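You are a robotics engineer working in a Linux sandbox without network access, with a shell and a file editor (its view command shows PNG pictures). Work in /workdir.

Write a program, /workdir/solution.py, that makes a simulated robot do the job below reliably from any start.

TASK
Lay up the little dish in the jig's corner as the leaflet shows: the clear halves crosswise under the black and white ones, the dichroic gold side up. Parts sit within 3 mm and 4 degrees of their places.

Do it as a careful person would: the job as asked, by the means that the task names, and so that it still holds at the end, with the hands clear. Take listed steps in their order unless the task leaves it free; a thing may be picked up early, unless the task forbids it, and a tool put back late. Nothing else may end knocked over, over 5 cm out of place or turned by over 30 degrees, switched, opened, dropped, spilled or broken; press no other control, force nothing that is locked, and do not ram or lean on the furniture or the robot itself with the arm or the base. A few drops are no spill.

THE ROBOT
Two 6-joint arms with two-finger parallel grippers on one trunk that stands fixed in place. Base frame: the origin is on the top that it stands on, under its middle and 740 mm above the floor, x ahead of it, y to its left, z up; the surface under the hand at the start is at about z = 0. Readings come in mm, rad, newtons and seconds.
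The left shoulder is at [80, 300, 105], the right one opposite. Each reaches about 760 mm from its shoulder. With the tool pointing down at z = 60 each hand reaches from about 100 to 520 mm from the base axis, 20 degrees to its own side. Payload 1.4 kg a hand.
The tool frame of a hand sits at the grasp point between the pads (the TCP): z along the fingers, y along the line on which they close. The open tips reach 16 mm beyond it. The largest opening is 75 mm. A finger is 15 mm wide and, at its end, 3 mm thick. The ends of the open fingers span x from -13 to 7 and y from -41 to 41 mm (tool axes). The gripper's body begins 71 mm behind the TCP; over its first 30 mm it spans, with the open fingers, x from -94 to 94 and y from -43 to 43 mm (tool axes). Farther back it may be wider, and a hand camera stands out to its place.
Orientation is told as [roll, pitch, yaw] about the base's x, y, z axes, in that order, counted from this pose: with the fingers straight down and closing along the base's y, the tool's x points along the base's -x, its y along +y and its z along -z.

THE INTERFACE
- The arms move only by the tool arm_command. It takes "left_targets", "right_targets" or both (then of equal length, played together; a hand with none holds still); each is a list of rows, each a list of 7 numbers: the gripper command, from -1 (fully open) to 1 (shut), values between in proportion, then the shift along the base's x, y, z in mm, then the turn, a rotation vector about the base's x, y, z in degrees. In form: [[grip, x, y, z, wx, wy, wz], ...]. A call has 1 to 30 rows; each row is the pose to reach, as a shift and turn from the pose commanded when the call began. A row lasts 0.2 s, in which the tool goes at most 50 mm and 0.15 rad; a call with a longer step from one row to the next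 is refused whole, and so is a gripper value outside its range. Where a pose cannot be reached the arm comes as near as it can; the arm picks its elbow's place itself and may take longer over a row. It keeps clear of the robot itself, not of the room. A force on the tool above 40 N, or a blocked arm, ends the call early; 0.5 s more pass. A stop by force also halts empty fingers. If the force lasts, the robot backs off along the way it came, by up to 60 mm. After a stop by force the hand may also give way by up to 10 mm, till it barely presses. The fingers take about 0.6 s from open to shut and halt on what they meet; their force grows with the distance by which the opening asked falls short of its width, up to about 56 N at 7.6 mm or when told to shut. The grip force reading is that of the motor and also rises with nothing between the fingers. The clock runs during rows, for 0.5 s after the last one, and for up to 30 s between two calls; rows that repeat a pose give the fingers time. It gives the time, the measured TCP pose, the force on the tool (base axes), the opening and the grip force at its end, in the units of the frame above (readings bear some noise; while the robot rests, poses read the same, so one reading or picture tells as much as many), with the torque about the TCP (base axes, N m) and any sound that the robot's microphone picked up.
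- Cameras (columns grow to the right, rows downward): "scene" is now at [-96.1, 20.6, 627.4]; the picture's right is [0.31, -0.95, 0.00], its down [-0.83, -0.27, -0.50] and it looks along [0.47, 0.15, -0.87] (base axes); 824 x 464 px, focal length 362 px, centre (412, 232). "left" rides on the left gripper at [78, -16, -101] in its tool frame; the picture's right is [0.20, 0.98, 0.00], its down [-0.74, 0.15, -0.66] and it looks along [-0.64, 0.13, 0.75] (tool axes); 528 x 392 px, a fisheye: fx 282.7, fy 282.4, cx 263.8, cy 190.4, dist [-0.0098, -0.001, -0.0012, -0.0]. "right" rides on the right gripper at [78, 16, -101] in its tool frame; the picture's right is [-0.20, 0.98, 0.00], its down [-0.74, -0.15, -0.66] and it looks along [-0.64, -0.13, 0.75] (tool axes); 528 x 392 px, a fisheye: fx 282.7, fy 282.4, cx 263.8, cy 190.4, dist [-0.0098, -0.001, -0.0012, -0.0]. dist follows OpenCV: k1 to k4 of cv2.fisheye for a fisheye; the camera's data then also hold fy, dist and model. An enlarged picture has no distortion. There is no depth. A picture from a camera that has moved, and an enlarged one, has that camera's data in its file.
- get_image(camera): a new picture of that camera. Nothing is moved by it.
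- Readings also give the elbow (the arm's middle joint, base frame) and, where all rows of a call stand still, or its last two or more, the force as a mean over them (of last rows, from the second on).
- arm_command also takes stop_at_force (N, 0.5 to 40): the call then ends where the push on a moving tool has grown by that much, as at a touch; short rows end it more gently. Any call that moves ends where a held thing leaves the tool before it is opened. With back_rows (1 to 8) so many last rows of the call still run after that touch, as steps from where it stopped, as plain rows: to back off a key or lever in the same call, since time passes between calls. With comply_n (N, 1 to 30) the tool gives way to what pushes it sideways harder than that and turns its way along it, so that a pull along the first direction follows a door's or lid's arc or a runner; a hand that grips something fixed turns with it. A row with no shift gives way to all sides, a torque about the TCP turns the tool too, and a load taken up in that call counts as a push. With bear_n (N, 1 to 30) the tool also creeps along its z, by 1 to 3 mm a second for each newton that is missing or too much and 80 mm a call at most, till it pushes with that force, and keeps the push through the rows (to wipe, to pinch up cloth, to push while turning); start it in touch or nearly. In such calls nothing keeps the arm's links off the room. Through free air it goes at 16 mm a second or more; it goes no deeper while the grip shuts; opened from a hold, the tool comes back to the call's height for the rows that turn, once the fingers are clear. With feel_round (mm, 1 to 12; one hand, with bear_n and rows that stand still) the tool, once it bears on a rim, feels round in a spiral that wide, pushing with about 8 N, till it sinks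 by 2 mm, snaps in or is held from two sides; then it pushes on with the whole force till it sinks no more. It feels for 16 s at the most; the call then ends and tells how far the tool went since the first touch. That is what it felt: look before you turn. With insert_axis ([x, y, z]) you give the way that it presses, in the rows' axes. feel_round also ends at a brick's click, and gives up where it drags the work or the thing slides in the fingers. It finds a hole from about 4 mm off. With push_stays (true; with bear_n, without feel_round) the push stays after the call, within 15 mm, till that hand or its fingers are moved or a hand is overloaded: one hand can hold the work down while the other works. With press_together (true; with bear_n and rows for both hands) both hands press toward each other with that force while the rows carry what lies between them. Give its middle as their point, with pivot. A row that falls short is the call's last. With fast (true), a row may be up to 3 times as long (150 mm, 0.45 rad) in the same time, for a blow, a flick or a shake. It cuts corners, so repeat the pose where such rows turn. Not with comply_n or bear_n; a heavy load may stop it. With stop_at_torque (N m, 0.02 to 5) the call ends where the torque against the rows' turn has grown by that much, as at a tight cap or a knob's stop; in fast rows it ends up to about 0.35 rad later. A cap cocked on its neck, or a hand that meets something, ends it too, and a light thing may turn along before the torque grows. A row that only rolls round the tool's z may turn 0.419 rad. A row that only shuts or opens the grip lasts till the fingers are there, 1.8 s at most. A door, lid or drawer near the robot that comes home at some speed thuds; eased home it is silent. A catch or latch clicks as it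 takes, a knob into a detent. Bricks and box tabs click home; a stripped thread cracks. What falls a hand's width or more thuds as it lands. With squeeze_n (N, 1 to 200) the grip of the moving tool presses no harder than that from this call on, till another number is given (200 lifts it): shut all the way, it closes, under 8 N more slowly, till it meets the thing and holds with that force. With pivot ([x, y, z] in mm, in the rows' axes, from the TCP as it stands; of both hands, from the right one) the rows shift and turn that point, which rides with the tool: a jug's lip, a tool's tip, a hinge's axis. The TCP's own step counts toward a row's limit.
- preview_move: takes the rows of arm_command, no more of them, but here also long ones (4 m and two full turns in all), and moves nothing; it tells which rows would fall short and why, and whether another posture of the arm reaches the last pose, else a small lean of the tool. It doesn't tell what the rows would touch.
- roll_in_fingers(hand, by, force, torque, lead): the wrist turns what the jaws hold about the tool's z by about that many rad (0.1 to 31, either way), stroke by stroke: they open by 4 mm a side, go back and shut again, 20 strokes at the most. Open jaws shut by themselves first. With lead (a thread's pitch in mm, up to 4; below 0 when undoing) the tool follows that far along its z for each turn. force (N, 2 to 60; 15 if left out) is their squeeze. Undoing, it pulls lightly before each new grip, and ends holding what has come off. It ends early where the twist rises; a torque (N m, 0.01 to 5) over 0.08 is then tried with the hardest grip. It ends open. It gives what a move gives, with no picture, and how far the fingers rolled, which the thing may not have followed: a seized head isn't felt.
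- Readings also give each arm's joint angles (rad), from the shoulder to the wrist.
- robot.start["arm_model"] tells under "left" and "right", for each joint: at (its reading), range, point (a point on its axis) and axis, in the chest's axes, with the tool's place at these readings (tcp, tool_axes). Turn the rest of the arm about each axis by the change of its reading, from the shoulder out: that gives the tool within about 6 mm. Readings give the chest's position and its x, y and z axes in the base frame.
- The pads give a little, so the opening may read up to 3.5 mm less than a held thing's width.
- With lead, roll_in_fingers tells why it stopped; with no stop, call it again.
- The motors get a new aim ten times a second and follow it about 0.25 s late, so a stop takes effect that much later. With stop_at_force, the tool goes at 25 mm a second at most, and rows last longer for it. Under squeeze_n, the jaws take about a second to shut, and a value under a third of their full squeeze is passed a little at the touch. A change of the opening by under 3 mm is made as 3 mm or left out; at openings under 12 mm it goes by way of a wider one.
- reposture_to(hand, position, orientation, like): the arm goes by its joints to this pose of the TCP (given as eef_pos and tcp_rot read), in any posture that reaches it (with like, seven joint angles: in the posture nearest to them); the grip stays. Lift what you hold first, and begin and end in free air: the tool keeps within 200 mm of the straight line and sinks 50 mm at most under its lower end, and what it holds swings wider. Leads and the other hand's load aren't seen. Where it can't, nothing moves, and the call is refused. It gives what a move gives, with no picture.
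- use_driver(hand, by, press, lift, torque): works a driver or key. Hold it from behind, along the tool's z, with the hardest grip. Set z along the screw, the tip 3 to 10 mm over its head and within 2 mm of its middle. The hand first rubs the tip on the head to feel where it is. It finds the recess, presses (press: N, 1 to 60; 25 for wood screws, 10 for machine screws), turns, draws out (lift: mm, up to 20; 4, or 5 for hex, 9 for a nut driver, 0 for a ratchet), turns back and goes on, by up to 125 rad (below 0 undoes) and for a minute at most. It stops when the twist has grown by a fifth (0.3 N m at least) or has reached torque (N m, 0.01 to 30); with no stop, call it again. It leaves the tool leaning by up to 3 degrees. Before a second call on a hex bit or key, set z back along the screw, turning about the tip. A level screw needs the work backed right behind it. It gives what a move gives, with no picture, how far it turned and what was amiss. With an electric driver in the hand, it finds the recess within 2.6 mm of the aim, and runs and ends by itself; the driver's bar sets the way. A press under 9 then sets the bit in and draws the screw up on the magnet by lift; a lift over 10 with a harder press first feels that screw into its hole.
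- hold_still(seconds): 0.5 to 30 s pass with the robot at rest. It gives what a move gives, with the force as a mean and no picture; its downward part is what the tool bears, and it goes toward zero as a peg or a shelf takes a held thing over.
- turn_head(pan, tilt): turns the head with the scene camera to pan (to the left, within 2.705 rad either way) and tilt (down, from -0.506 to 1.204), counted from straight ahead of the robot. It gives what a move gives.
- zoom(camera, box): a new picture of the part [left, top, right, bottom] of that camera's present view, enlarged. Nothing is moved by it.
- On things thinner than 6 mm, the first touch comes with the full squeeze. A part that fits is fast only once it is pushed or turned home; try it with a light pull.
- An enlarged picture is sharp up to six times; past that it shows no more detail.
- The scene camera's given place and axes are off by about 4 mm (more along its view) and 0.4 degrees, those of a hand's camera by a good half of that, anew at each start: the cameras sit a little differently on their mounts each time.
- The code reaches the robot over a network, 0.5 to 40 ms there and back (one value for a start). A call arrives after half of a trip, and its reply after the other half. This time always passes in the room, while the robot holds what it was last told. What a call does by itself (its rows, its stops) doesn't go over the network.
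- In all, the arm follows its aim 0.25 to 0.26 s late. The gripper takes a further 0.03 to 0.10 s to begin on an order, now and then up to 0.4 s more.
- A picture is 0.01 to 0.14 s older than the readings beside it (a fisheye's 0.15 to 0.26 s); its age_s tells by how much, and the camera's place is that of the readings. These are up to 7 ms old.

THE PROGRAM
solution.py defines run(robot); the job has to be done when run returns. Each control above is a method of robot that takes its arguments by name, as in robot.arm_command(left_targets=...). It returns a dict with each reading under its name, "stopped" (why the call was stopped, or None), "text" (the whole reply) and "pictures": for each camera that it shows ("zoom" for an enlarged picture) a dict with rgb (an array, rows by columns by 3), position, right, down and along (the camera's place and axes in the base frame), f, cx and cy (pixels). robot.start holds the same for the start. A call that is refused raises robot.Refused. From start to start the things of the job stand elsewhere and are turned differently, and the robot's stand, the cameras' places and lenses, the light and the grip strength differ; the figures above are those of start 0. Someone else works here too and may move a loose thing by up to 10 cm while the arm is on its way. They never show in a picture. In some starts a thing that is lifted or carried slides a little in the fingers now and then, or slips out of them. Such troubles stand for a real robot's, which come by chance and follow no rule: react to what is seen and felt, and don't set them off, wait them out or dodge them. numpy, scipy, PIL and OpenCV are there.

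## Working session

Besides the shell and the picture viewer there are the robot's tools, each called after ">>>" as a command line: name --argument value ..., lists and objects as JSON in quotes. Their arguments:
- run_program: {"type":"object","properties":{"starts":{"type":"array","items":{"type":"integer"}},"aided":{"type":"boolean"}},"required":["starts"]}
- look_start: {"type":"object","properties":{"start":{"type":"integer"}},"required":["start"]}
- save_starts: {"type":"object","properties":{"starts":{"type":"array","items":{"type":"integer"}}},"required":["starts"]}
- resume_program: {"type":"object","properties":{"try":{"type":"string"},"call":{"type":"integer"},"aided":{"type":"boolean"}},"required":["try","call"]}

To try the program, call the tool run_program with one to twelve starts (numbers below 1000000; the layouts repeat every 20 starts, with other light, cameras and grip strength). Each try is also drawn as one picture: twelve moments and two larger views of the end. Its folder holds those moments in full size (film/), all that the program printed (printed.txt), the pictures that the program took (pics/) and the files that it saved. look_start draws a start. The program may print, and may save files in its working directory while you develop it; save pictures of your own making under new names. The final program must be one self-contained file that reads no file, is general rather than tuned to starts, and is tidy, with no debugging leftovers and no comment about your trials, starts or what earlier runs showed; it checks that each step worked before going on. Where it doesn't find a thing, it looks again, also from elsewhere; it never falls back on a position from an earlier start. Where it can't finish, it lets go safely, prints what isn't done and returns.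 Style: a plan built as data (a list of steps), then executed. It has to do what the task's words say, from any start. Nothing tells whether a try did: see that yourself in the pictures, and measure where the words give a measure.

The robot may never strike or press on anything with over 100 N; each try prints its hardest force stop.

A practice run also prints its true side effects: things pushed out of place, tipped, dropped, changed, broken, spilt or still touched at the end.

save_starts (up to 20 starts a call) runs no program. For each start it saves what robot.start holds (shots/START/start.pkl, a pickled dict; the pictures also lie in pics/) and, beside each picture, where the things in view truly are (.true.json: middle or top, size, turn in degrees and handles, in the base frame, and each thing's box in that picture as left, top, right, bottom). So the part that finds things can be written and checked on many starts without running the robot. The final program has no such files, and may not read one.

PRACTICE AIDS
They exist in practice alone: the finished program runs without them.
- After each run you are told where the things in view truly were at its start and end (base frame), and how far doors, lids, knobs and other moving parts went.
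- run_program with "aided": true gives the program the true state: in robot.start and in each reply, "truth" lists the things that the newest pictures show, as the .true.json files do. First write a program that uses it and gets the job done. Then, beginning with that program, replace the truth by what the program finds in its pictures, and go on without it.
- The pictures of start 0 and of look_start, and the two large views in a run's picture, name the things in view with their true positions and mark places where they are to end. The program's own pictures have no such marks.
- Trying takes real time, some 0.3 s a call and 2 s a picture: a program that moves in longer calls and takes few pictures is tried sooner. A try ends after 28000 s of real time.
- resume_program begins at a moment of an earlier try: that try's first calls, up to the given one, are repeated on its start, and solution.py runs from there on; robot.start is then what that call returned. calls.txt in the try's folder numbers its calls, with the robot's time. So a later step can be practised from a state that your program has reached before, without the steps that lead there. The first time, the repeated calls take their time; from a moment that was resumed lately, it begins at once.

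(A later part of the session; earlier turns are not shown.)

```bash
cd /workdir && cat src/55_bench.py src/70_job.py
```

```text
# ---------------------------------------------------------------- what is known of the table

PLAIN, GLIMPSE = 0.68, 0.42  # shares of a piece's outline that have to show


class Bench:
    """The arms, the fixtures and the pieces, kept up to date by looking."""

    def __init__(self, robot, pieces):
        self.robot, self.pieces = robot, pieces
        self.arms = [Arm(robot, side) for side in ("left", "right")]
        self.fixtures, self.overview, self.blank, self.head_error = [], None, None, np.zeros(6)
        self.belied = []  # poses at which a hand didn't see the piece that it came for

    @property
    def jig(self):
        return self.fixtures[0]

    def nearest(self, point):
        return sorted(self.fixtures, key=lambda fixture: fixture.distance(point))

    def others(self, piece):
        return [other for other in self.pieces if other is not piece and other.pose is not None]

    @property
    def fixed(self):
        return [block for fixture in self.fixtures for block in fixture.blocks()]

    def blocks(self, piece=None, bearing=False):
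        """Everything but the piece itself; with bearing, also without what lies on it."""
        others = [other for other in self.others(piece) if not (bearing and piece.pose is not None and other.lies_on(piece))]
        return self.fixed + [other.block for other in others]

    def park(self, bearing=PARK_BEARINGS[0]):
        for arm in self.arms:
            arm.park(bearing)

    def look(self, arm):
        """A hand camera's view, with the arm's pose corrected by it."""
        load = arm.load and arm.load.piece
        cover = [other.body(1) for other in self.others(load) if norm(other.pose[:3, 3] - arm.pose[:3, 3]) < 300]
        return arm.look(self.nearest(arm.pose[:3, 3])[:2], cover)

    def head_view(self, centre, half):
        """A close view from the head of half to each side of centre, the arms parked where they hide least of it."""
        area = centre + box_corners((-half, half), (-half, half), (0,))
        wanted = self.overview.covered([area], 0)
        for arm in self.arms:
            hidden = [(self.overview.covered(arm.bodies(arm.parking(b)), 0) & wanted).sum() for b in PARK_BEARINGS]
            note("hidden", side=arm.side, share=100 * np.array(hidden) / max(1, wanted.sum()))  #DEV
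            arm.park(PARK_BEARINGS[np.maximum(hidden, 0.15 * wanted.sum()).argmin()])
        view = zoom_on(self.robot, self.overview, area)
        view.pose = moved(view.pose, self.head_error)
        return view.without(view.covered([body for arm in self.arms for body in arm.bodies(arm.pose)], int(10 * view.scale(centre))))

    def hand_view(self, centre, half):
        """A view from the hand on that side, high enough to show about half to each side of centre."""
        arm = min(self.arms, key=lambda a: norm(a.linkage.base - centre))
        out = centre - arm.linkage.base
        bearing = flat(*arm.linkage.base[:2], np.degrees(np.arctan2(out[1], out[0])))
        self.arms[arm is self.arms[0]].park()
        arm.set_grip(75)
        arm.travel(bearing @ pointing_down(np.clip(norm(out[:2]), 200, 420), 0, half, 0))
        return self.look(arm)

    def jig_view(self):
        """A close view of the jig from the head, its camera's pose corrected by the jig's edges."""
        view = self.head_view(self.jig.centre, 100)
        step, _, count, _ = self.jig.match(view, lambda v: inverse(self.jig.pose) @ moved(view.pose, v), spread([4] * 3, [0.4] * 3),
                                           (8, 4, 3, 3), 1.6, [piece.body(1) for piece in self.others(None)])
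        if count < 60:
            raise Trouble("the jig isn't where it was")
        centre, corrected = self.jig.centre, moved(view.pose, step)
        if self.blank is None or norm(view.pixels(centre, corrected) - view.pixels(centre)) > view.scale(centre):
            view.pose, self.head_error = corrected, self.head_error + step
        note("jig_view", step=step, count=count, pose=view.pose)  #DEV
        return view

    def survey(self):
        """Finds the jig and the rests, or finds them again; moves the arms and the head where some are hidden."""
        (pan, tilt), found, now, home = self.robot.start["head pan, tilt"], [], 0, None
        for swing, bearing in product((0, 0.4, -0.4, -0.8), PARK_BEARINGS):
            self.park(bearing)
            if swing != now:
                self.robot.turn_head(pan=pan + swing, tilt=tilt)
            now, view = swing, View(self.robot.get_image(camera="scene")["pictures"]["scene"])
            found += find_fixtures(self.robot, view, found)
            if home is None and any(fixture.name == "jig" for fixture in found):
                home, self.overview = swing, view
            if len(found) == 3:
                break
        if home is None:
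            raise Trouble("the jig can't be seen")
        if home != now:
            self.robot.turn_head(pan=pan + home, tilt=tilt)
        for fixture in sorted(found, key=lambda f: f.name):
            self._adopt(fixture)

    def _adopt(self, new):
        """Adds a fixture, or moves the known one, with what lies on it, to where it now is."""
        known = [f for f in self.fixtures if f.name == new.name and norm(f.centre - new.centre) < 130]
        if not known:
            self.fixtures.append(new)
            return
        old = min(known, key=lambda f: norm(f.centre - new.centre))
        turned = wrap(yaw_of(new.pose) - yaw_of(old.pose), 180)
        if norm(old.centre - new.centre) > 3 or abs(turned) > 1.5:
            change = flat(*new.pose[:2, 3], yaw_of(old.pose) + turned) @ inverse(old.pose)
            for piece in self.others(None):
                if old.distance(piece.pose[:3, 3]) < 0:
                    piece.pose = change @ piece.pose
            old.pose = change @ old.pose

    def take_stock(self):
        """Finds the pieces where they are laid out, and so the ribs under them."""
        self.blank = self.jig_view()
        self.sweep(self.pieces, self._rest_views(self.head_view) + self._rest_views(self.hand_view))
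        for rest in self.fixtures[1:]:
            rest.ribs = [(inverse(rest.pose) @ where, size) for piece in self.others(None)
                         if rest.distance(piece.pose[:3, 3]) < 0 for where, size in piece.kind.ribs_under(piece.pose)]

    def sight(self, piece, view, blank=None):
        return Sight(view, piece.kind, self.fixtures, self.others(piece), blank)

    def confirm(self, piece, sight, doubt=0.08):
        """Whether the piece shows where it is thought to be; its pose is then measured anew."""
        T = sight.fit_resting(self.blocks(piece, True), piece.pose)
        pro, contra = sight.votes(T)
        if piece.kind == CLEAR:  # so little of it may show that the fit goes astray
            kept = sight.votes(piece.pose)
            if kept[0] - 2 * kept[1] + 0.05 > pro - 2 * contra or kept[1] < min(0.03, kept[0] - 0.05):
                T, (pro, contra) = piece.pose, kept
        note("confirm", name=piece.kind.name, pro=pro, contra=contra, d=gap(T, piece.pose), pose=T)  #DEV
        shows = pro > 0.05 and contra < (0.2 if piece.kind == CLEAR else doubt) * pro
        piece.pose = T if shows else piece.pose
        return shows

    def likeliest(self, piece, sight, near, radius, turns=90):
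        """The piece's likeliest pose within radius of near, and the shares of its outline for and against that."""
        twins = [other.pose for other in self.others(piece) if other.kind == piece.kind]
        for T in sight.find(self.blocks(piece, True), near, radius, turns):
            if all(norm(gap(T, twin)[:2]) > 10 for twin in twins):
                note("search", name=piece.kind.name, radius=radius, pro=sight.votes(T)[0], contra=sight.votes(T)[1], at=T[:3, 3], yaw=yaw_of(T), tilt=tilt_of(T), pose=T)  #DEV
                return (T, *sight.votes(T))
        return near, 0.0, 1.0

    def search(self, piece, sight, near, radius, turns=90, doubt=0.3):
        """Whether the piece shows within radius of near, with so much doubt at most; its pose is then set."""
        T, pro, contra = self.likeliest(piece, sight, near, radius, turns)
        shows = pro > GLIMPSE and contra < (min(0.55, 2 * doubt) if piece.kind == CLEAR else doubt) * pro
        if sight.blank and abs(T[2, 3] - PAPER_TOP) < 1:  # in the corner, the fences and its twin hide most sides
            shows = shows or pro > max(0.07, 5 * contra)
        piece.pose = T if shows else piece.pose
        return shows

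    def _rest_views(self, viewer):
        ends = [carry(rest.pose, (x, 0, RIB_TOP)) for rest in self.fixtures[1:] for x in (-62, 62)]
        return [(viewer, end, 90) for end in sorted(ends, key=lambda p: -abs(p[1]))]

    def sweep(self, pieces, views):
        """Looks for pieces in one view (viewer, centre, half its width) after the other, till all are plain to see.
        For those that never are, the best glimpse will do that a closer look hasn't yet belied."""
        missing = {piece: [] for piece in sorted(pieces, key=lambda piece: piece.kind == CLEAR)}
        for viewer, centre, half in views:
            with suppress(Trouble):
                view = missing and viewer(centre, half)
                for piece in list(missing):
                    T, pro, contra = self.likeliest(piece, self.sight(piece, view), pose(position=centre), half - 5)
                    if pro - 2 * contra > PLAIN:
                        piece.pose = T
                        del missing[piece]
                    elif pro > GLIMPSE and all(norm(gap(T, wrong)[:2]) > 15 for wrong in self.belied):
                        missing[piece].append((2 * contra - pro, view, T))
        for piece, glimpses in missing.items():
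            if not any(self.search(piece, self.sight(piece, view), T, 10, 12) for _, view, T in sorted(glimpses, key=lambda g: g[0])):
                piece.pose = None

    def locate(self, piece):
        """Looks for a piece where it was last, then all over the table, with the head and with a hand."""
        last = (self.jig.centre if piece.pose is None else piece.pose[:3, 3]) * [1, 1, 0] + [0, 0, 14]
        spots = sorted(box_corners((190, 360, 500), range(-595, 596, 170), (14,)), key=lambda p: norm(p - last))
        tiles = [(self.head_view, spot, 130) for spot in spots]
        self.sweep([piece], [(self.head_view, last, 90), *tiles[:4], (self.hand_view, last, 110), *tiles[4:],
                             *self._rest_views(self.hand_view)])

    def inspect(self):
        """Looks at the jig and measures the pieces in it, the upper ones first."""
        view = self.jig_view()
        for piece in sorted(self.others(None), key=lambda p: -p.pose[2, 3]):
            if self.jig.distance(piece.pose[:3, 3]) < 0:
                sight = self.sight(piece, view, self.blank)
                if piece.kind == CLEAR and any(other.lies_on(piece) for other in self.others(piece)):
                    if sight.votes(piece.pose)[1] < 0.2:  # too little of it shows to measure it
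                        continue
                if not (self.confirm(piece, sight) or self.search(piece, sight, piece.pose, 110)):
                    self.locate(piece)

    def spots_on_rests(self, kind):
        """Places on the rests' mats with room for a piece."""
        spots = np.vstack([carry(rest.pose, footprint(220, 70, 10)) for rest in self.fixtures[1:]]) + [0, 0, MAT_TOP]
        area = spots[:, None] + footprint(*[np.hypot(*kind.size[:2]) + 12] * 2)
        return spots[np.abs(height_map(self.blocks(), area) - MAT_TOP).max(1) < 0.1]

    def spots_on_table(self, kind):
        """Places on the bare table near a fixture with room for a piece and the fingers."""
        self.park()
        view, grain = View(self.robot.get_image(camera="scene")["pictures"]["scene"]), 4.0
        rgb, seen = view.top_view(view.rgb, flat(300, 0), (200, 500), grain)
        room = grain * cv2.distanceTransform(np.pad((blueness(rgb) > 0.07) & seen, 1).astype(np.uint8), cv2.DIST_L2, 5)[1:-1, 1:-1]
        cells = np.argwhere(room[::3, ::3] > np.hypot(*kind.size[:2]) / 2 + 20) * 3
        spots = np.column_stack([cells[:, ::-1] * grain + (100, -500), np.zeros(len(cells))])
        return spots[np.min([fixture.distance(spots) for fixture in self.fixtures], 0) < kind.size[0] / 2 + 60]
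# ---------------------------------------------------------------- the job

@dataclass(eq=False)
class Step:
    """A piece and its place in the jig's frame: x, y, yaw and the height of its underside."""
    kind: Kind
    place: tuple
    piece: Piece = None
    tries: int = 0


def make_plan():
    """The leaflet's steps, in its order."""
    base, top, trim = PAPER_TOP, PAPER_TOP + 3, PAPER_TOP + 6
    return [Step(CLEAR, (50, -25, 0, base)), Step(CLEAR, (50, -75, 0, base)),
            Step(BLACK, (25, -50, 90, top)), Step(WHITE, (75, -50, 90, top)),
            Step(BROAD, (25, -14, 0, trim)), Step(SLIM, (25, -88, 0, trim)),
            Step(OBLONG, (25, -41, 0, trim)), Step(SQUARE, (25, -68, 0, trim)),
            Step(PEBBLE, (75, -25, 0, trim)), Step(PEBBLE, (75, -75, 0, trim))]


OUTWARD = np.array([[1.0, 0, 0], [0, -1.0, 0]])  # away from each of the two fences, in the jig's frame
PLAY = flat(0.4, -0.4)  # the places begin this far from the fences
SIDE_ROOM, END_ROOM = 9.0, 6.0  # a half is laid down this far from its place, for the fingers, then pushed home
MOST_TRIES, MOST_ACTIONS = 12, 60


class Job:
    """Carries out a plan: after every action it looks at the jig and takes up the first step that isn't done."""

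    def __init__(self, robot, plan):
        self.plan = plan
        for step in plan:
            step.piece = Piece(step.kind)
        self.bench = Bench(robot, [step.piece for step in plan])
        self.worker = Worker(self.bench)

    def error(self, step):
        """The piece's offsets from its place: away from each fence, in height, and in yaw."""
        T = inverse(self.bench.jig.pose @ PLAY) @ step.piece.pose
        shift = T[:3, 3] - flat(*step.place)[:3, 3]
        offsets = OUTWARD @ shift
        if step.kind.is_half:  # the fences let it come no nearer
            offsets = np.where(offsets > -3.5, np.maximum(offsets, 0), offsets)
        return offsets, shift[2], 0 if step.kind.is_round else wrap(yaw_of(T) - step.place[2], step.kind.period)

    def is_level(self, step):
        return step.piece.pose is not None and abs(self.error(step)[1]) < 1.5 and tilt_of(step.piece.pose) < 2.5

    def is_done(self, step):
        if not self.is_level(step):
            return False
        offsets, _, yaw = self.error(step)
        near, straight = (2.8, 3.5) if step.tries > 3 else (2.0, 2.5) if step.kind.is_half else (2.5, 3.0)
        return norm(offsets) < near and abs(yaw) < straight

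    def can_slide_home(self, step):
        if not (step.kind.is_half and self.is_level(step)):
            return False
        offsets, _, yaw = self.error(step)
        return offsets.min() >= 0 and offsets.max() < 65 and abs(yaw) < 15

    def share_out(self):
        """Of two like pieces, the earlier step gets the one that is nearer to being in place."""
        for first, second in combinations(self.plan, 2):
            if first.kind == second.kind and not self.is_done(first):
                costs = []
                for _ in range(2):
                    known = first.piece.pose is not None
                    costs.append((not known, not self.can_slide_home(first), known and norm(self.error(first)[0])))
                    first.piece, second.piece = second.piece, first.piece
                if costs[1] < costs[0] and not (self.is_done(second) and not second.kind.is_half):
                    first.piece, second.piece = second.piece, first.piece

    def slide_home(self, step):
        """Pushes a half into the corner: sideways, by way of its neighbour if that is laid, then lengthwise.

        Returns whether there was room for the push that it needed most."""
        sideways, worst = int(step.place[2] == 0), self.error(step)[0].argmax()
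        outer = [s for s in self.plan if s.place[3] == step.place[3] and self.can_slide_home(s)][-1]
        for pushed, axis in ((outer, sideways), (step, 1 - sideways)):
            offsets, _, yaw = self.error(pushed)
            if self.worker.push(pushed.piece, self.bench.jig.pose[:3, :3] @ OUTWARD[axis], offsets[axis]):
                if self.error(pushed)[0][axis] < 1:
                    pushed.piece.pose = pushed.piece.pose @ flat(0, 0, -yaw)
                if pushed is not step:
                    step.piece.pose = pose(position=-self.error(step)[0][axis] * self.bench.jig.pose[:3, :3] @ OUTWARD[axis]) @ step.piece.pose
            elif axis == worst:
                return False
        return True

    def landing(self, step):
        """Where a piece is laid down."""
        room = ((END_ROOM, SIDE_ROOM) if step.place[2] == 0 else (SIDE_ROOM, END_ROOM)) if step.kind.is_half else (0, 0)
        return self.bench.jig.pose @ PLAY @ pose(position=np.array(room) @ OUTWARD) @ flat(*step.place)

    def obstacle(self, step):
        """A piece that has to go before this step's piece can be carried to its place, or None."""
        later = [s.piece for s in self.plan[self.plan.index(step) + 1:] if s.piece.pose is not None]
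        grown = np.add(step.kind.size[:2], (4, 14) if step.kind.is_half else 2)
        spots = carry(self.landing(step), footprint(*grown, 3))
        found = next((piece for piece in later if height_map([piece.block], spots).max() > step.place[3] + 1), step.piece)
        for _ in self.plan:
            found = next((piece for piece in self.bench.others(found) if piece.lies_on(found)), found)
        return None if found is step.piece else found

    def advance(self, step):
        """Does the next thing that brings a step's piece nearer to its place."""
        worker, piece = self.worker, step.piece
        if piece.pose is None:
            self.bench.locate(piece)
            if piece.pose is None:
                step.tries += MOST_TRIES // 2
                raise Trouble(f"the {step.kind.name} can't be found")
        elif not (self.can_slide_home(step) and self.slide_home(step)):
            obstacle, target = self.obstacle(step), self.landing(step)
            if obstacle:
                piece, grasp = obstacle, worker.plan_aside(obstacle)
            else:
                grasp = worker.plan_carry(piece, piece.pose, target) or worker.plan_aside(piece, target)
            if grasp:
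                worker.carry_piece(piece, grasp)
            elif not worker.shove(piece):
                raise Trouble(f"there is no way to take the {piece.kind.name}")

    def recover(self, piece):
        self.worker.let_go()
        self.bench.survey()
        self.bench.locate(piece)

    def undone(self):
        return [step for step in self.plan if not (self.bench.fixtures and self.is_done(step))]

    def execute(self):
        self.bench.survey()
        self.bench.take_stock()
        troubled = None
        for _ in range(MOST_ACTIONS):
            step = None
            try:
                if troubled:
                    self.recover(troubled.piece)
                troubled = None
                self.bench.inspect()
                self.share_out()
                step = next(iter(self.undone()), None)
                note("state", errors=[(s.kind.name[:3], *np.round(self.error(s)[0], 1).tolist(), round(float(self.error(s)[2]), 1)) for s in self.plan if s.piece.pose is not None and norm(self.error(s)[0]) < 40])  #DEV
                if step is None or step.tries >= MOST_TRIES:
                    return
                step.tries += 1
                self.advance(step)
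            except Trouble as trouble:
                print(f"Starting over with this step: {trouble}.")
                note("TROUBLE", why=str(trouble))  #DEV
                troubled = step or troubled or self.plan[0]

    def finish(self):
        for action in (self.worker.let_go, *(arm.park for arm in self.bench.arms)):
            with suppress(Trouble):
                action()


def run(robot):
    job = Job(robot, make_plan())
    try:
        job.execute()
    except Trouble as trouble:
        print(f"Stopping: {trouble}.")
    job.finish()
    undone = job.undone()
    print("Not in place: " + ", ".join(step.kind.name for step in undone) + "." if undone else "The dish is laid up.")
```

```bash
cd /workdir && cat src/60_work.py
```

```text
# ---------------------------------------------------------------- handling the pieces

SQUEEZE = 15.0
FINGER_END = FINGER[0][2]  # a finger's thickness at its end
LEANS = (0, 8, -8, 16, -16)  # leaning the hand about its closing line adds reach
WIDE_GAP, NARROW_GAP, RELEASE_GAP = 8.0, 3.5, 3.0  # from each open finger to the piece
PUSH_OPENING, PUSH_GAP, OVERTRAVEL, SHOVE = 14.0, 4.5, 2.5, 10.0
MARGIN = 2.5  # round the fingers, where there is a choice


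@dataclass(frozen=True)
class Footing:
    """What is under the fingertips. They go to height over it, give or take window; after a miss they try a step
    further, and higher than shallowest over a piece's underside their grip is unsafe."""
    height: float
    window: tuple
    step: float
    shallowest: float


AIR, FIRM = Footing(-1.6, (-1.0, 1.0), 1.5, 0.5), Footing(0.5, (-1.2, 1.2), 0.3, 2.1)
GLASS = Footing(1.3, (-0.5, 0.5), 0.3, 2.1)  # fingers that rub on loose glass drag it along


def hand_over(frame, lean):
    """The fingertips closing along a frame's y, leaning, with their lowest corner in its x-y plane."""
    lean = np.radians(lean)
    return frame @ pose(turn([0, -lean, 0]) @ TOOL_DOWN, (0, 0, 5 * abs(np.sin(lean))))


def lowest(hand, opening):
    """The height of the fingertips' lowest corner."""
    corners = np.vstack([finger(opening, side, FINGER[:1]) for side in (-1, 1)]) + [0, 0, PAD_OVERHANG]
    return carry(hand, corners)[:, 2].min()


@dataclass
class Grasp:
    """A way to carry a piece: the hand's pose in the piece's frame, and that frame at both ends."""
    arm: Arm
    hand: np.ndarray
    width: float
    gap: float
    footing: Footing
    source: np.ndarray
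    target: np.ndarray

    @property
    def is_short(self):
        """Whether the piece only has to be set right where it lies."""
        step = gap(self.target, self.source)
        return norm(step[:2]) < 9 and abs(step[2]) < 1 and norm(step[3:]) < 20


@dataclass
class Load:
    """A piece in the fingers; held is its pose in the frame of the fingertips."""
    piece: Piece
    held: np.ndarray
    width: float


class Worker:
    def __init__(self, bench):
        self.bench = bench
        self.snags = []  # poses of a hand in which it failed to get hold of a piece

    # ---- choosing how

    def floor(self, piece, hand, opening, room):
        """For fingers that close from room further out: how far things reach above them, the footing that those
        give, and whether anything higher is within the margin."""
        reach = opening / 2 + np.linspace(1.5, room + FINGER_END, 6)
        points = carry(hand, [(x, y, z) for x, z in FINGER_EDGE for y in (*-reach, *reach)])
        fixed, blocks = self.bench.fixed, self.bench.blocks(piece)
        firm, floor, near = ((height_map(things, points, grow) - points[:, 2]).max()
                             for things, grow in ((fixed, 0), (blocks, 0), (blocks, MARGIN)))
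        return floor, AIR if floor < -2 else GLASS if floor > firm else FIRM, near > max(floor, -3.5) + 1.5

    def snags_at(self, hand):
        return sum(norm(gap(hand, snag)[:3]) < 5 and norm(gap(hand, snag)[3:]) < 22 for snag in self.snags)

    def ease(self, arm, hand):
        """How well an arm reaches a pose and sees its landmark from there; None where it doesn't reach."""
        if norm((hand[:3, 3] - arm.linkage.base)[:2]) > 540:
            return None
        room = min(arm.linkage.room(raised(hand, height)) for height in (0, 45))
        fixture = self.bench.nearest(hand[:3, 3])[0]
        rays = carry(inverse(hand @ arm.mount) @ fixture.pose, fixture.edges[:, :3])
        return (rays[:, 2] > 0.72 * norm(rays)).mean() + 3 * min(room, 0.2) if room > 0.02 else None

    def best(self, arm, options):
        """Of (hand pose, anything) pairs the one that an arm does most easily, after its ease."""
        rated = [(self.ease(arm, hand), hand, extra) for hand, extra in options]
        return max((r for r in rated if r[0] is not None), key=lambda r: r[0], default=None)

    def plan_carry(self, piece, source, target):
        """The plainest grasp with room for the fingers at both ends, or None."""
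        kind = piece.kind
        shifts = (0, 15, -15, 30, -30) if kind.is_half else (0, 10, -10) if kind.size[0] > 35 else (0, 3, -3)
        grips = [(shift, 0, kind.size[1]) for shift in shifts] + [(0, 90, kind.size[0])] * (kind.period == 180 and not kind.is_half)
        turns = [flat(0, 0, angle) for angle in range(0, 360, kind.period)]
        for (shift, angle, width), gap_, lean, risk in sorted(product(grips, (WIDE_GAP, NARROW_GAP), LEANS, range(3)), key=lambda o: (
                abs(o[0][0]) / kind.size[0] * 15 + o[0][1] / 45 + (WIDE_GAP - o[1]) / 2 + abs(o[2]) / 10 + 6 * o[3])):
            grip, starts, ends = flat(shift, 0, angle), [], []
            for T in turns:
                hand = hand_over(source @ T @ grip, lean)
                floor, footing, tight = self.floor(piece, hand, width, gap_)
                if floor < 1 and (footing, gap_) != (GLASS, WIDE_GAP) and tight + self.snags_at(hand) <= risk:
                    deeper = kind.is_round and footing == AIR  # fingers that meet a dome ride up on it
                    starts.append((raised(hand, max(floor, 0) + footing.height - deeper), (source @ T, footing)))
                hand = hand_over(target @ T @ grip, lean)
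                floor, _, tight = self.floor(piece, hand, width, RELEASE_GAP)
                if floor < 1.3 and tight <= risk:
                    ends.append((hand, target @ T))
            rated = [(arm, self.best(arm, starts), self.best(arm, ends)) for arm in self.bench.arms]
            rated = [r for r in rated if r[1] and r[2]]
            if rated:
                arm, (_, hand, (start, footing)), (_, _, end) = max(rated, key=lambda r: r[1][0] + r[2][0])
                if norm(gap(end, start)[:3]) < 9:  # it only has to be set right: by the least turn
                    end = min((T for _, T in ends), key=lambda T: norm(gap(T, start)))
                note("grasp", name=kind.name, side=arm.side, shift=shift, angle=angle, gap=gap_, lean=lean, risk=risk, foot=footing.height, at=start[:3, 3], to=end[:3, 3])  #DEV
                return Grasp(arm, inverse(start) @ hand, width, gap_, footing, start, end)
        return None

    def plan_aside(self, piece, target=None):
        """A grasp that takes a piece to a free place, from where an arm can take it on to target."""
        for free_spots in (self.bench.spots_on_rests, self.bench.spots_on_table):
            spots = free_spots(piece.kind)
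            reach = np.array([norm(spots - arm.linkage.base) for arm in self.bench.arms])
            far = norm(spots - piece.pose[:3, 3]) if target is None else reach.max(0)
            spots = spots[[k for k in np.argsort(far) if 200 < reach[:, k].min() and far[k] < 450]]
            for spot, yaw in product(spots[:30:3], (0, 90)):
                between = flat(*spot[:2], yaw, spot[2])
                grasp = self.plan_carry(piece, piece.pose, between)
                if grasp and (target is None or self.plan_carry(piece, between, target)):
                    return grasp
        return None

    # ---- moving by sight

    def steer(self, arm, goal, within, window, seen=None):
        """Brings the fingertips to goal(), to within so many mm sideways and into a window (low, high) in height.

        seen(view) may change the goal after each look."""
        def there(slack):
            off = gap(arm.pose, raised(goal(), floor)) / slack
            return norm(off[:2]) < within and window[0] < off[2] < window[1] and norm(off[3:]) < 1.2

        arm.strain, floor = min(arm.strain, 0.0), 0.0
        for slack in 1 + np.arange(8) / 10:
            for _ in range(4):
                arm.go(raised(goal(), floor), tries=1, stride=8)
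                if there(slack) or arm.strain > TOUCH:
                    break
            view = self.bench.look(arm)
            if seen:
                seen(view)
            note("steer", k=slack, off=gap(arm.pose, raised(goal(), floor)), strain=arm.strain)  #DEV
            if arm.strain > TOUCH:  # the hand has met something
                floor = arm.pose[2, 3] - goal()[2, 3]
                arm.go(raised(arm.pose, arm.strain - LIGHT_TOUCH), tries=1)
                if floor > 3 + 2 * np.sqrt(arm.doubt[2, 2]):
                    raise Trouble("something is under the fingers")
            if there(slack):
                return
        raise Trouble("the hand doesn't come to its place")

    def approach(self, arm, hand, height):
        self.bench.arms[arm is self.bench.arms[0]].park()
        arm.travel(raised(hand, height))
        return self.bench.look(arm)

    # ---- picking up and laying down

    def pick(self, piece, grasp):
        arm, bench, footing = grasp.arm, self.bench, grasp.footing
        piece.pose = grasp.source
        radius = 12 if bench.nearest(piece.pose[:3, 3])[0].distance(piece.pose[:3, 3]) < 0 else 35
        opening = min(75, grasp.width + 2 * grasp.gap)
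        faint = piece.kind == CLEAR and bench.jig.distance(piece.pose[:3, 3]) < 0  # among the jig's lines only the head makes it out

        def goal():
            return piece.pose @ grasp.hand

        def measure(view):
            sight = bench.sight(piece, view)
            if not (faint or bench.confirm(piece, sight) or bench.search(piece, sight, piece.pose, radius, 12, 0.55)):
                bench.belied.append(piece.pose)
                raise Trouble(f"the {piece.kind.name} isn't where it was")
            if norm(gap(piece.pose, grasp.source)) > radius:
                raise Trouble(f"the {piece.kind.name} has moved")

        def check(view):
            pro, contra = bench.sight(piece, view).votes(piece.pose)
            if contra > max(pro, 0.3):
                measure(view)

        def refine(view):
            if faint or not bench.confirm(piece, bench.sight(piece, view), 0.25):
                check(view)

        arm.set_grip(75)
        measure(self.approach(arm, goal(), 50))
        arm.set_grip(opening)
        self.snags.append(goal())
        deeper = 0.0
        for _ in range(3):
            self.steer(arm, lambda: raised(goal(), 14), 2.5, (-3, 3), refine)
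            self.steer(arm, lambda: raised(goal(), -deeper), 1.2, footing.window, check)
            if footing == FIRM:
                arm.touch_down()
            arm.set_grip(0, squeeze_n=SQUEEZE)
            arm.set_grip(0)
            off = (inverse(goal()) @ arm.pose)[:3, 3]
            hand = grasp.hand @ pose(position=(off[0], 0, footing.height if footing == FIRM else off[2]))
            note("gripped", name=piece.kind.name, opening=arm.opening, off=off, tips=lowest(hand, grasp.width))  #DEV
            if arm.holds(grasp.width) and (grasp.is_short or lowest(hand, grasp.width) < footing.shallowest):
                arm.load = Load(piece, inverse(hand), grasp.width)
                self.snags.pop()
                return
            deeper += footing.step * (-1 if arm.opening > grasp.width + 1.5 else 1)
            arm.set_grip(max(13, opening))
            arm.go(raised(arm.pose, 14), tries=1, stride=5)
        raise Trouble(f"the fingers missed the {piece.kind.name}")

    def measure_load(self, arm, view):
        """Sees how the piece sits in the fingers: it can slide along them and swing about their closing line."""
        load = arm.load
        sight, axes = self.bench.sight(load.piece, view), np.kron(np.eye(2), load.held[:3, :3].T)
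        swing, twist = (4, 0.5) if load.piece.kind.is_half else (0.01, 0.01) if load.piece.kind.is_round else (1, 1)
        T = sight.fit(arm.pose @ load.held, axes @ spread(4, 0.7, 0.5, 0.3, swing, twist) @ axes.T)
        pro, contra = sight.votes(T)
        note("load", name=load.piece.kind.name, pro=pro, contra=contra, d=gap(inverse(arm.pose) @ T, load.held))  #DEV
        if pro > 0.06 and contra < 0.4 * pro:
            load.held = inverse(arm.pose) @ T

    def lay(self, grasp):
        arm, load = grasp.arm, grasp.arm.load

        def goal():
            """Neither the piece nor the fingertips quite touch: fingers that rub would drag the glass below."""
            hand = grasp.target @ inverse(load.held)
            return raised(hand, max(1.0, 2 + grasp.target[2, 3] - lowest(hand, load.width)))

        if grasp.is_short:
            arm.go(raised(arm.pose, 2.5), tries=1)
        else:
            self.measure_load(arm, self.approach(arm, goal(), 30))
            self.steer(arm, lambda: raised(goal(), 8), 2.5, (-3, 3), lambda view: self.measure_load(arm, view))
        in_jig = self.bench.jig.distance(grasp.target[:3, 3]) < 0
        self.steer(arm, goal, 0.8 if in_jig and not load.piece.kind.is_half else 1.5, (-0.8, 1.2))
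        self.release(arm)

    def release(self, arm):
        load, T = arm.load, arm.pose @ arm.load.held
        load.piece.pose = load.piece.kind.settled(self.bench.blocks(load.piece), *T[:2, 3], yaw_of(T))
        arm.load = None
        arm.set_grip(max(13, load.width + 2 * RELEASE_GAP))
        note("released", name=load.piece.kind.name, at=(inverse(self.bench.jig.pose) @ T)[:3, 3], tips=arm.pose[2, 3])  #DEV
        arm.go(raised(arm.pose, 14), tries=1, stride=5)

    def carry_piece(self, piece, grasp):
        self.pick(piece, grasp)
        self.lay(grasp)

    def let_go(self):
        """Sets down what a hand still holds, right where it is, and frees the fingers."""
        for arm in self.bench.arms:
            if arm.load and arm.holds(arm.load.width):
                T, piece = arm.pose @ arm.load.held, arm.load.piece
                resting = piece.kind.settled(self.bench.blocks(piece), *T[:2, 3], yaw_of(T))
                drop = T[2, 3] - carry(resting, slab(piece.kind.size))[:, 2].max()
                if drop > 0 and arm.strain < 2:
                    with suppress(Trouble):
                        arm.go(raised(arm.pose, -drop), tries=1, stride=6)
            if arm.load:
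                self.release(arm)

    # ---- pushing

    def plan_push(self, piece, outward):
        """The arm, its pose, the footing and the point for a push on the side of a piece that faces outward, or None."""
        size, T = piece.kind.size, piece.pose
        depth = min(size[k] / 2 / max(abs(T[:3, k] @ outward), 1e-6) for k in (0, 1))
        side = T[:3, 3] + depth * outward
        side[2] = level_of(T, side)
        frame = flat(*(side + (PUSH_GAP + FINGER_END + PUSH_OPENING / 2) * outward)[:2],
                     np.degrees(np.arctan2(outward[1], outward[0])) + 90, side[2])
        for lean in LEANS:
            options = []
            for T in (flat(0, 0, angle) for angle in (0, 180)):
                floor, footing, _ = self.floor(piece, hand_over(frame @ T, lean), PUSH_OPENING - 3, PUSH_GAP - 1.5)
                height, roll = (1.6, -2.0) if footing == GLASS else (1.0, 0.0)  # the idle finger stays off the glass
                if floor < 1:
                    options.append((hand_over(frame @ nudge([0, 0, max(floor, -3) + height, roll, 0, 0]) @ T, lean), footing))
            rated = [(self.best(arm, options), arm) for arm in self.bench.arms]
            rated = [(best[0] + 0.5 * (not arm.parked), arm, *best[1:]) for best, arm in rated if best]
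            if rated:
                return (*max(rated, key=lambda r: r[0])[1:], side)
        return None

    def push(self, piece, outward, way):
        """Slides a piece against outward by up to way. The hand stands still and one opening finger does the
        pushing, which is far steadier than the arm. Returns whether there was room for the fingers."""
        plan = self.plan_push(piece, outward)
        if plan is None:
            return False
        arm, hand, footing, side = plan
        self.approach(arm, hand, 30)
        arm.set_grip(PUSH_OPENING)
        self.steer(arm, lambda: raised(hand, 9), 2.0, (-3, 3))
        self.steer(arm, lambda: hand, 1.5, footing.window if footing == GLASS else (-1.0, 0.8))
        before = arm.pose[:3, 3]
        ahead = (before - side) @ outward - FINGER_END
        opening = min(75, 2 * (ahead + way + OVERTRAVEL))
        arm.set_grip(opening)
        yielded = max(0, (arm.pose[:3, 3] - before) @ outward)
        note("pushed", name=piece.kind.name, side=arm.side, way=way, tips=lowest(arm.pose, arm.opening), want=opening, got=arm.opening, yielded=yielded)  #DEV
        arm.set_grip(max(PUSH_OPENING, arm.opening - 2 * (yielded + 2)))
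        arm.go(raised(arm.pose, 14), tries=1, stride=5)
        piece.pose = pose(position=-min(way, opening / 2 - ahead) * outward) @ piece.pose
        return True

    def shove(self, piece):
        """Slides a piece that the fingers can't get round toward where it has most room. Returns whether it could."""
        def crowding(outward):
            T = pose(position=-SHOVE * outward) @ piece.pose
            areas = (carry(T, footprint(*np.add(piece.kind.size[:2], grow), 3)) for grow in (-2, 20))
            return sum((height_map(self.bench.blocks(piece), area) > T[2, 3] + 1).mean() for area in areas)

        sides = [flat(0, 0, yaw_of(piece.pose) + angle)[:3, 0] for angle in range(0, 360, min(piece.kind.period, 90))]
        return any(self.push(piece, outward, SHOVE) for outward in sorted(sides, key=crowding))
```

```bash
cd /workdir && cat src/20_fixtures.py src/25_survey.py; cat build.py; cat dev/ed.py; cat dev/hook.py; cat dev/data.py
```

```text
# ---------------------------------------------------------------- the jig and the rests

# Red less blue of each stuff, roughly: it tells which way an edge between two of them rises.
TABLE, WOOD, PAPER, METAL, MAT = -70, 75, 45, 0, 1
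PAPER_TOP, FENCE_TOP, MAT_TOP, RIB_TOP = 12.0, 17.4, 12.0, 19.0
REST_BOXES = [((-135, -62, 0.5), (135, 62, MAT_TOP - 0.2), WOOD), ((-130, -57, MAT_TOP - 0.2), (130, 57, MAT_TOP), MAT)]
# The jig's origin is the fence's inner corner; x runs along one fence, -y along the other.
JIG_BOXES = [((-24.6, -142.5, 0.5), (142.5, 24.6, PAPER_TOP - 0.2), WOOD),
             ((0, -140, PAPER_TOP - 0.2), (140, 0, PAPER_TOP), PAPER),
             ((-21.7, 0, PAPER_TOP - 0.2), (120.5, 21.7, FENCE_TOP), METAL),
             ((-21.7, -120.5, PAPER_TOP - 0.2), (0, 0, FENCE_TOP), METAL)]
JIG_LINES = [((100.8, 0), (100.8, -100.8)), ((0, -100.8), (100.8, -100.8))]
JIG_SCREWS = [(-10.6, 10.6, 17.9), (105.5, 10.6, 17.9), (-10.6, -105.5, 17.9), (132.5, 12.7, 12.3), (-12.7, -132.5, 12.3)]
SCREW_RADIUS = 2.9


def along(a, b, z, spacing=3.0):
    """Points on a level line, each followed by the line's direction."""
    a, b = np.array(a, float), np.array(b, float)
    n = max(2, int(norm(b - a) / spacing))
    return [(*(a + (b - a) * (k + 0.5) / n), z, *((b - a) / norm(b - a)), 0) for k in range(n)]


def around(centre, radius, n):
    """Points on a level circle, each followed by the circle's direction."""
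    angles = np.arange(n) * 2 * np.pi / n
    return [(*(centre + radius * np.array([c, s, 0])), -s, c, 0) for c, s in zip(np.cos(angles), np.sin(angles))]


def round_rectangle(low, high, z, spacing=3.0):
    ring = [low[:2], (high[0], low[1]), high[:2], (low[0], high[1]), low[:2]]
    return [p for a, b in zip(ring, ring[1:]) for p in along(a, b, z, spacing)]


JIG_MARKS = ([p for a, b in JIG_LINES for p in along(a, b, PAPER_TOP)]
             + [p for screw in JIG_SCREWS for p in around(screw, SCREW_RADIUS, 12)])


class Fixture:
    """The jig or a rest: boxes whose edges are matched to a picture."""

    def __init__(self, name, boxes, where, marks=()):
        self.name, self.pose = name, where
        self.low, self.high, self.stuff = (np.array(v, float) for v in zip(*boxes))
        self.edges = np.array([p for low, high in zip(self.low, self.high)
                               for z in (high[2], low[2])[:1 if high[2] - low[2] < 1 else 2]
                               for p in round_rectangle(low, high, z)])
        self.marks = np.reshape(marks, (-1, 6))
        # Blocks that bear the pieces (pose and size). Till the pieces show where the ribs are, one stands for all.
        self.ribs = [(flat(0, 0, z=MAT_TOP), (260, 114, RIB_TOP - MAT_TOP))] if name == "rest" else []

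    @property
    def centre(self):
        return carry(self.pose, (self.low[0] + self.high[0]) / 2)

    def distance(self, point):
        """How far a point is outside the outline, seen from above; negative inside."""
        p = carry(inverse(self.pose), point)[..., :2]
        return np.maximum(self.low[0, :2] - p, p - self.high[0, :2]).max(-1)

    def blocks(self):
        """All its boxes, each as the pose of the underside's middle and a size."""
        boxes = [(flat(*(low + high)[:2] / 2, z=low[2]), high - low) for low, high in zip(self.low, self.high)]
        return [(self.pose @ where, size) for where, size in boxes + self.ribs]

    def _cast(self, origin, rays):
        """What stuff each ray meets, how far away, and whether on an upright face."""
        rays = np.where(np.abs(rays) < 1e-9, 1e-9, rays)
        a, b = (self.low - origin) / rays[:, None], (self.high - origin) / rays[:, None]
        enter, leave = np.minimum(a, b).max(-1), np.maximum(a, b).min(-1)
        depths = np.where((enter <= leave) & (enter > 0), enter, np.inf)
        box, depth = depths.argmin(1), depths.min(1)
        met = np.isfinite(depth)
        return np.where(met, self.stuff[box], TABLE), depth, met & (origin[2] + depth * rays[:, 2] < self.high[box, 2] - 0.25)

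    def _edges(self, view, camera, outline_only):
        """The edge points that a camera at this pose (in the fixture's frame) should see, their pixels, normals and
        steps in colour, and which of them stand alone; the others are on the outline against the table."""
        px, normals = edge_normals(view, self.edges, camera)
        keep = view.shows(px, 4)
        points, px, normals = self.edges[keep, :3], px[keep], normals[keep]
        eye = camera[:3, 3]
        (far_a, a, b, far_b), _, upright = zip(*(self._cast(eye, view.rays(px + k * normals, camera)) for k in (-2.5, -0.2, 0.2, 2.5)))
        reach, step = norm(points - eye), b - a
        keep = (self._cast(eye, (points - eye) / reach[:, None])[1] > reach - 0.3) & (np.abs(step) > 25)
        alone = (np.maximum(np.abs(far_a - a), np.abs(far_b - b)) <= 0.3 * np.abs(step)) & (not outline_only)
        alone &= (upright[0] == upright[1]) & (upright[2] == upright[3])
        keep &= alone | (a == TABLE) | (b == TABLE)
        return points[keep], px[keep], normals[keep] * np.sign(step[keep])[:, None], np.abs(step[keep]), alone[keep]

    def match(self, view, camera_at, prior, reaches, slack=0.8, cover=()):
        """Fits the unknowns of camera_at(unknowns), the camera's pose in the fixture's frame; cover holds bodies to ignore.

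        Returns the unknowns, their covariance and how many of the expected edge points agree (count, share)."""
        warmth = blur(view.rgb[..., 0] - view.rgb[..., 2], 0.7)
        lightness = blur(view.rgb.mean(2), 0.5)
        off_table = -300 * ramp(blueness(blur(view.rgb, 1)), 0.04, 0.12).astype(np.float32)
        x = np.zeros(len(prior))
        for reach in reaches:
            coarse = reach > 5
            if len(cover) and not coarse:
                view, cover = view.without(view.covered(cover, 5, self.pose @ camera_at(x))), ()
            points, px, normals, step, alone = self._edges(view, camera_at(x), coarse)
            if len(points) < 12:
                return x, prior, 0, 0.0
            found, ok = find_edges(off_table, px, normals, reach, 50)
            if alone.any():
                found[alone], ok[alone] = find_edges(warmth, px[alone], normals[alone], reach, 0.1 * step[alone])
            points, found, normals, expected = points[ok], found[ok], normals[ok], len(px)
            if len(self.marks) and not coarse:
                px, across = edge_normals(view, self.marks, camera_at(x))
                dark, ok = find_edges(lightness, px, across, reach, 3, lines=True)
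                ok &= view.shows(px)
                points, found, normals = (np.vstack([a, b[ok]]) for a, b in
                                          ((points, self.marks[:, :3]), (found, dark), (normals, across)))
                expected += ok.sum()
            x, misses, covariance = robust_fit(
                lambda v: ((view.pixels(points, camera_at(v)) - found) * normals).sum(1), prior, reach / 8, x)
        count = int((np.abs(misses) < slack).sum())
        return x, covariance, count, count / expected


# ---------------------------------------------------------------- finding them with the head camera

TABLE_MIDDLE, TABLE_HALF, SURVEY_GRAIN = flat(300, 0, z=11), (260, 800), 2.0


def stuff_maps(rgb, seen):
    """How much each cell of a top view looks like table, wood, mat and paper."""
    blue = blueness(rgb)
    table, warm = ramp(blue, 0.04, 0.1) * seen, ramp(-blue, 0.035, 0.075) * seen
    level = rgb.sum(2) / np.median(rgb[table > 0.9].sum(1))
    return table, warm, (1 - table) * (1 - warm) * seen * ramp(-level, -0.95, -0.8), (1 - table) * seen * ramp(level, 0.95, 1.15)


def grid(half, grain, yaw):
    """The coordinates of a square kernel's cells in axes turned by yaw."""
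    x, y = np.meshgrid(*[np.arange(-int(half / grain), int(half / grain) + 1) * grain] * 2)
    c, s = np.cos(np.radians(yaw)), np.sin(np.radians(yaw))
    return c * x + s * y, c * y - s * x


def mean_over(mask):
    return (mask / mask.sum()).astype(np.float32)


def correlate(image, kernel):
    return cv2.filter2D(image.astype(np.float32), -1, kernel.astype(np.float32), borderType=cv2.BORDER_CONSTANT)


def jig_score(maps, yaw):
    table, warm, _, light = maps
    x, y = grid(135, SURVEY_GRAIN, yaw)
    d = np.maximum(abs(x), abs(y)) - 83.5
    board, paper, fence = mean_over(d < -1), mean_over((d < 0) & (x > -57) & (y < 57)), mean_over((d < 0) & ((x < -60) | (y > 60)))
    return (correlate(table, mean_over((d > 3) & (d < 12)) - 2 * board) + correlate(warm, 0.5 * paper - 0.3 * fence)
            + correlate(light, 0.5 * board))


def rest_score(maps, yaw):
    table, warm, dark, _ = maps
    x, y = grid(165, SURVEY_GRAIN, yaw)
    d = np.maximum(abs(x) - 135, abs(y) - 62)
    board = mean_over(d < -1)
    return (correlate(table, mean_over((d > 3) & (d < 12)) - 2 * board) + correlate(warm, mean_over((d < 0) & (d > -5)) - 0.5 * board)
            + correlate(dark, 0.5 * mean_over(d < -6)))


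def peaks(scores, yaws, frame, grain, apart, count):
    """The best poses in a stack of score maps (one a yaw, centred on frame), with their scores."""
    best, found = scores.max(0), []
    for _ in range(count):
        row, column = np.unravel_index(best.argmax(), best.shape)
        x, y = (np.array([column, row]) - np.array(best.shape[::-1]) // 2) * grain
        found.append((frame @ flat(x, y, yaws[scores[:, row, column].argmax()]), best[row, column]))
        cv2.circle(best, (int(column), int(row)), int(apart / grain), -99, -1)
    return found


def guess_fixtures(view):
    """Likely jigs and rests in a picture of the whole table, the best first."""
    maps = stuff_maps(*view.top_view(view.rgb, TABLE_MIDDLE, TABLE_HALF, SURVEY_GRAIN))
    ground, guesses = raised(TABLE_MIDDLE, -TABLE_MIDDLE[2, 3]), []
    for name, boxes, marks, score, yaws, count in (("jig", JIG_BOXES, JIG_MARKS, jig_score, range(0, 360, 5), 2),
                                                   ("rest", REST_BOXES, (), rest_score, range(0, 180, 4), 4)):
        scores = np.array([score(maps, yaw) for yaw in yaws])
        middle = flat(*np.add(*boxes[0][:2])[:2] / 2)
        guesses += [Fixture(name, boxes, where @ inverse(middle), marks)
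                    for where, value in peaks(scores, yaws, ground, SURVEY_GRAIN, 110, count) if value > 0.7]
    return guesses


def zoom_on(robot, view, points):
    """An enlarged picture of the part of the head camera's view that holds these points."""
    px, size = view.pixels(points), np.array(view.free.shape[::-1])
    half = size / 2 * np.clip((np.ptp(px, axis=0) / size).max(), 1 / 6, 1)
    centre = np.clip((px.min(0) + px.max(0)) / 2, half, size - half)
    return View(robot.zoom(camera="scene", box=[int(v) for v in (*(centre - half), *(centre + half))])["pictures"]["zoom"])


def find_fixtures(robot, view, known):
    """The further jigs and rests in the head camera's view whose edges bear a closer look."""
    found = list(known)
    for guess in guess_fixtures(view):
        alike = sum(other.name == guess.name for other in found)
        if alike == (1 if guess.name == "jig" else 2) or not all(40 < f.distance(guess.centre) < 700 for f in found):
            continue
        close = zoom_on(robot, view, carry(guess.pose, box_corners(*zip(guess.low[0] - 25, guess.high[0] + 25))))
        x, _, count, share = guess.match(close, lambda v: inverse(guess.pose @ flat(*v)) @ close.pose,
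                                         spread(8, 8, 4), (16, 8, 5, 4, 3), slack=1.6)
        guess.pose = guess.pose @ flat(*x)
        note("fixture", name=guess.name, at=guess.centre[:2], yaw=yaw_of(guess.pose), x=x, count=count, share=share)  #DEV
        if count > 80 and share > 0.2:
            found.append(guess)
    return found[len(known):]


import glob,sys
mode=sys.argv[1] if len(sys.argv)>1 else 'dev'
s=''.join(open(f).read().rstrip('\n')+'\n\n\n' for f in sorted(glob.glob('/workdir/src/[0-7]*.py'))).rstrip('\n')+'\n'
if mode=='final': s=''.join(l for l in s.splitlines(True) if not l.rstrip().endswith('#DEV'))
else: s+='\n'+(open(mode).read() if mode!='dev' else '')+'\n'+open('/workdir/dev/hook.py').read()
compile(s,'solution.py','exec');open('/workdir/solution.py','w').write(s);print(len(s.splitlines()),'lines')
def sub(f,a,b,n=1):
    s=open(f).read();assert s.count(a)>=1,(f,a);open(f,'w').write(s.replace(a,b,n))
def between(f,a,b,new):
    s=open(f).read();i=s.index(a);j=s.index(b,i) if b else len(s);open(f,'w').write(s[:i]+new+s[j:])
G,F,S,K,A,P,B,W,J=['/workdir/src/'+n+'.py' for n in '10_geometry 20_fixtures 25_survey 30_kinematics 40_arm 50_pieces 55_bench 60_work 70_job'.split()]
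import pickle, time, traceback
NOTES=[];LINES=[];PICS=[0];QUIET={'move','look','truth','hidden'};SHOTS=[0]
np.set_printoptions(suppress=True,precision=1,linewidth=200)
def note(tag,**k):
    if 'reply' in k: k['reply']={a:b for a,b in k['reply'].items() if a not in('pictures','text','arm_model')}
    k['call']=PICS[0];k['shot']=SHOTS[0];NOTES.append((tag,k))
    if tag not in QUIET or k.get('stopped'):
        LINES.append(' '.join(map(str,(PICS[0],tag,*[f"{a}={b:.2f}" if isinstance(b,(float,np.floating)) else f"{a}={b}" for a,b in k.items() if a not in('shot','call','reply','cover') and not(isinstance(b,np.ndarray) and b.ndim>1)]))))
class Counting:
    def __init__(s,r): s.r=r;s.start=r.start;s.Refused=r.Refused;s.truth=[]
    def __getattr__(s,n):
        f=getattr(s.r,n)
        def g(**k):
            out=f(**k);PICS[0]+=1;SHOTS[0]+=n in('get_image','zoom')
            if out.get('truth'): s.truth=out['truth'];NOTES.append(('truth',dict(call=PICS[0],shot=SHOTS[0],things=out['truth'])))
            return out
        return g
_run=run
def run(robot):
    try: _run(Counting(robot))
    except Exception: print(traceback.format_exc()[-500:])
    pickle.dump(NOTES,open('notes.pkl','wb'))
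    open('notes.txt','w').write('\n'.join(LINES)+'\n')
exec(open('/workdir/dev/core.py').read())
import os,functools
@functools.lru_cache(None)
def notes(run): return pickle.load(open(glob.glob(f'/workdir/runs/{run}')[0]+'/notes.pkl','rb'))
@functools.lru_cache(None)
def files(run): return sorted([f for f in glob.glob(f'/workdir/runs/{run}/pics/*.png') if not os.path.basename(f).startswith('000')],key=lambda f:int(os.path.basename(f).split('_')[0]))
def picture(run,shot):
    f=files(run)[shot-1];d=json.load(open(f[:-4]+'.json'));d['rgb']=cv2.imread(f)[...,::-1].copy();return d
def looks(run): return {k['shot']:k for t,k in notes(run) if t=='look'}
def truth(run,shot): return ([k['things'] for t,k in notes(run) if t=='truth' and k['shot']==shot]+[[]])[0]
def handview(run,shot):
    k=looks(run)[shot];v=View(picture(run,shot));v.pose=k['tips']@k['mount'];v.k=k
    parts=[PALM]+[finger(k['opening'],side,sec) for side in(-1,1) for sec in(FINGER[:2],FINGER[1:])]
    return v.without(v.covered([carry(k['tips'],p) for p in parts],4))
def label(im,t):
    im=np.clip(im*(170/np.percentile(im,85)),0,255).astype(np.uint8).copy();cv2.putText(im,str(t),(5,20),0,.6,(255,255,0),2);return im
def tpose(x): 
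    T=flat(*x['centre'][:2],x['yaw']+(90 if x['size'][1]>x['size'][0] else 0),x['foot_top_z'][0]);return T
def true_frame(run,F,kind):
    """maps the true base frame to mine, by way of a fixture"""
    if kind=='jig':
        J=F;x0=min((390,340),key=lambda v:abs(v-J[0,3]));y0=round(J[1,3]/50)*50
        return J@inverse(flat(x0,y0,-90))
    rs=[x for t,k in notes(run) if t=='truth' for x in k['things'] if 'rest' in x['name'] and norm(np.array(x['centre'][:2])-F[:2,3])<30]
    return pose(position=(*(F[:2,3]-rs[0]['centre'][:2]),0)) if rs else np.eye(4)
def reg(run,shot,J,kind='jig'):
    fx=Fixture(kind,JIG_BOXES,J,JIG_MARKS) if kind=='jig' else Fixture(kind,REST_BOXES,J)
    v=View(picture(run,shot));x,c,n,sh=fx.match(v,lambda y:inverse(J)@moved(v.pose,y),spread([4]*3,[.4]*3),(8,4,3,3),1.6);v.pose=moved(v.pose,x);return v
KINDS={'clear':CLEAR,'black':BLACK,'white':WHITE,'broad':BROAD,'slim':SLIM,'oblong':OBLONG,'square':SQUARE,'pebble':PEBBLE}
def kind_of(name): return next((v for k,v in KINDS.items() if k in name and 'rest' not in name),None)
def fixtures(run):
    F=[]
    for t,k in notes(run):
        if t=='fixture' and k['count']>80 and k['share']>.2:
            if k['name']=='jig': F.append(Fixture('jig',JIG_BOXES,flat(*k['at'],k['yaw'])@flat(-58.95,58.95),JIG_MARKS))
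            else: F.append(Fixture('rest',REST_BOXES,flat(*k['at'],k['yaw'])))
    out=[]
    for f in F:
        if all(norm(f.centre-g.centre)>100 for g in out): out.append(f)
    return out[:3]
def err(T,U,kind):
    return np.r_[T[:3,3]-U[:3,3],0 if kind.is_round else wrap(yaw_of(T)-yaw_of(U),kind.period),tilt_of(T)]
@functools.lru_cache(None)
def world(run):
    F=fixtures(run);things=[x for t,k in notes(run) if t=='truth' for x in k['things']]
    for f in F[1:]:
        G=true_frame(run,f.pose,'rest');seen={}
        for x in things:
            kd=kind_of(x['name'])
            if kd and x['foot_top_z'][0]==19 and x['tilt']==0 and f.distance(np.array(x['centre']))<0:
                same=seen.setdefault(kd,[])
                if len(same)<(2 if kd in(CLEAR,PEBBLE) else 1) and all(norm(T[:2,3]-(G@tpose(x))[:2,3])>40 for T in same): same.append(G@tpose(x))
        f.ribs=[(inverse(f.pose)@w,s) for kd,Ts in seen.items() for T in Ts for w,s in kd.ribs_under(T)]
    return F
def blank_of(run):
    k=[k for t,k in notes(run) if t=='first' and k['name']=='jig']
    return reg(run,k[0]['shot'] if k else 4,world(run)[0].pose)
def truth_pose(x,G):
    kd=kind_of(x['name']);T=G@tpose(x);T[2,3]=sum(x['foot_top_z'])/2-kd.size[2]/2;return T
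def anyview(run,shot):
    if shot in looks(run): return handview(run,shot)
    v=View(picture(run,shot));jv=[k for t,k in notes(run) if t=='jig_view' and k['shot']==shot]
    if jv: v.pose=jv[0]['pose']
    return v
def enhanced(v,T,half=(85,60),g=.5):
    im,seen=v.top_view(np.log(v.rgb[...,0]+6),T,half,g);return (np.clip(128+(blur(im,.7)-blur(im,10))*900,0,255)*(.5+.5*seen))[::-1]
```

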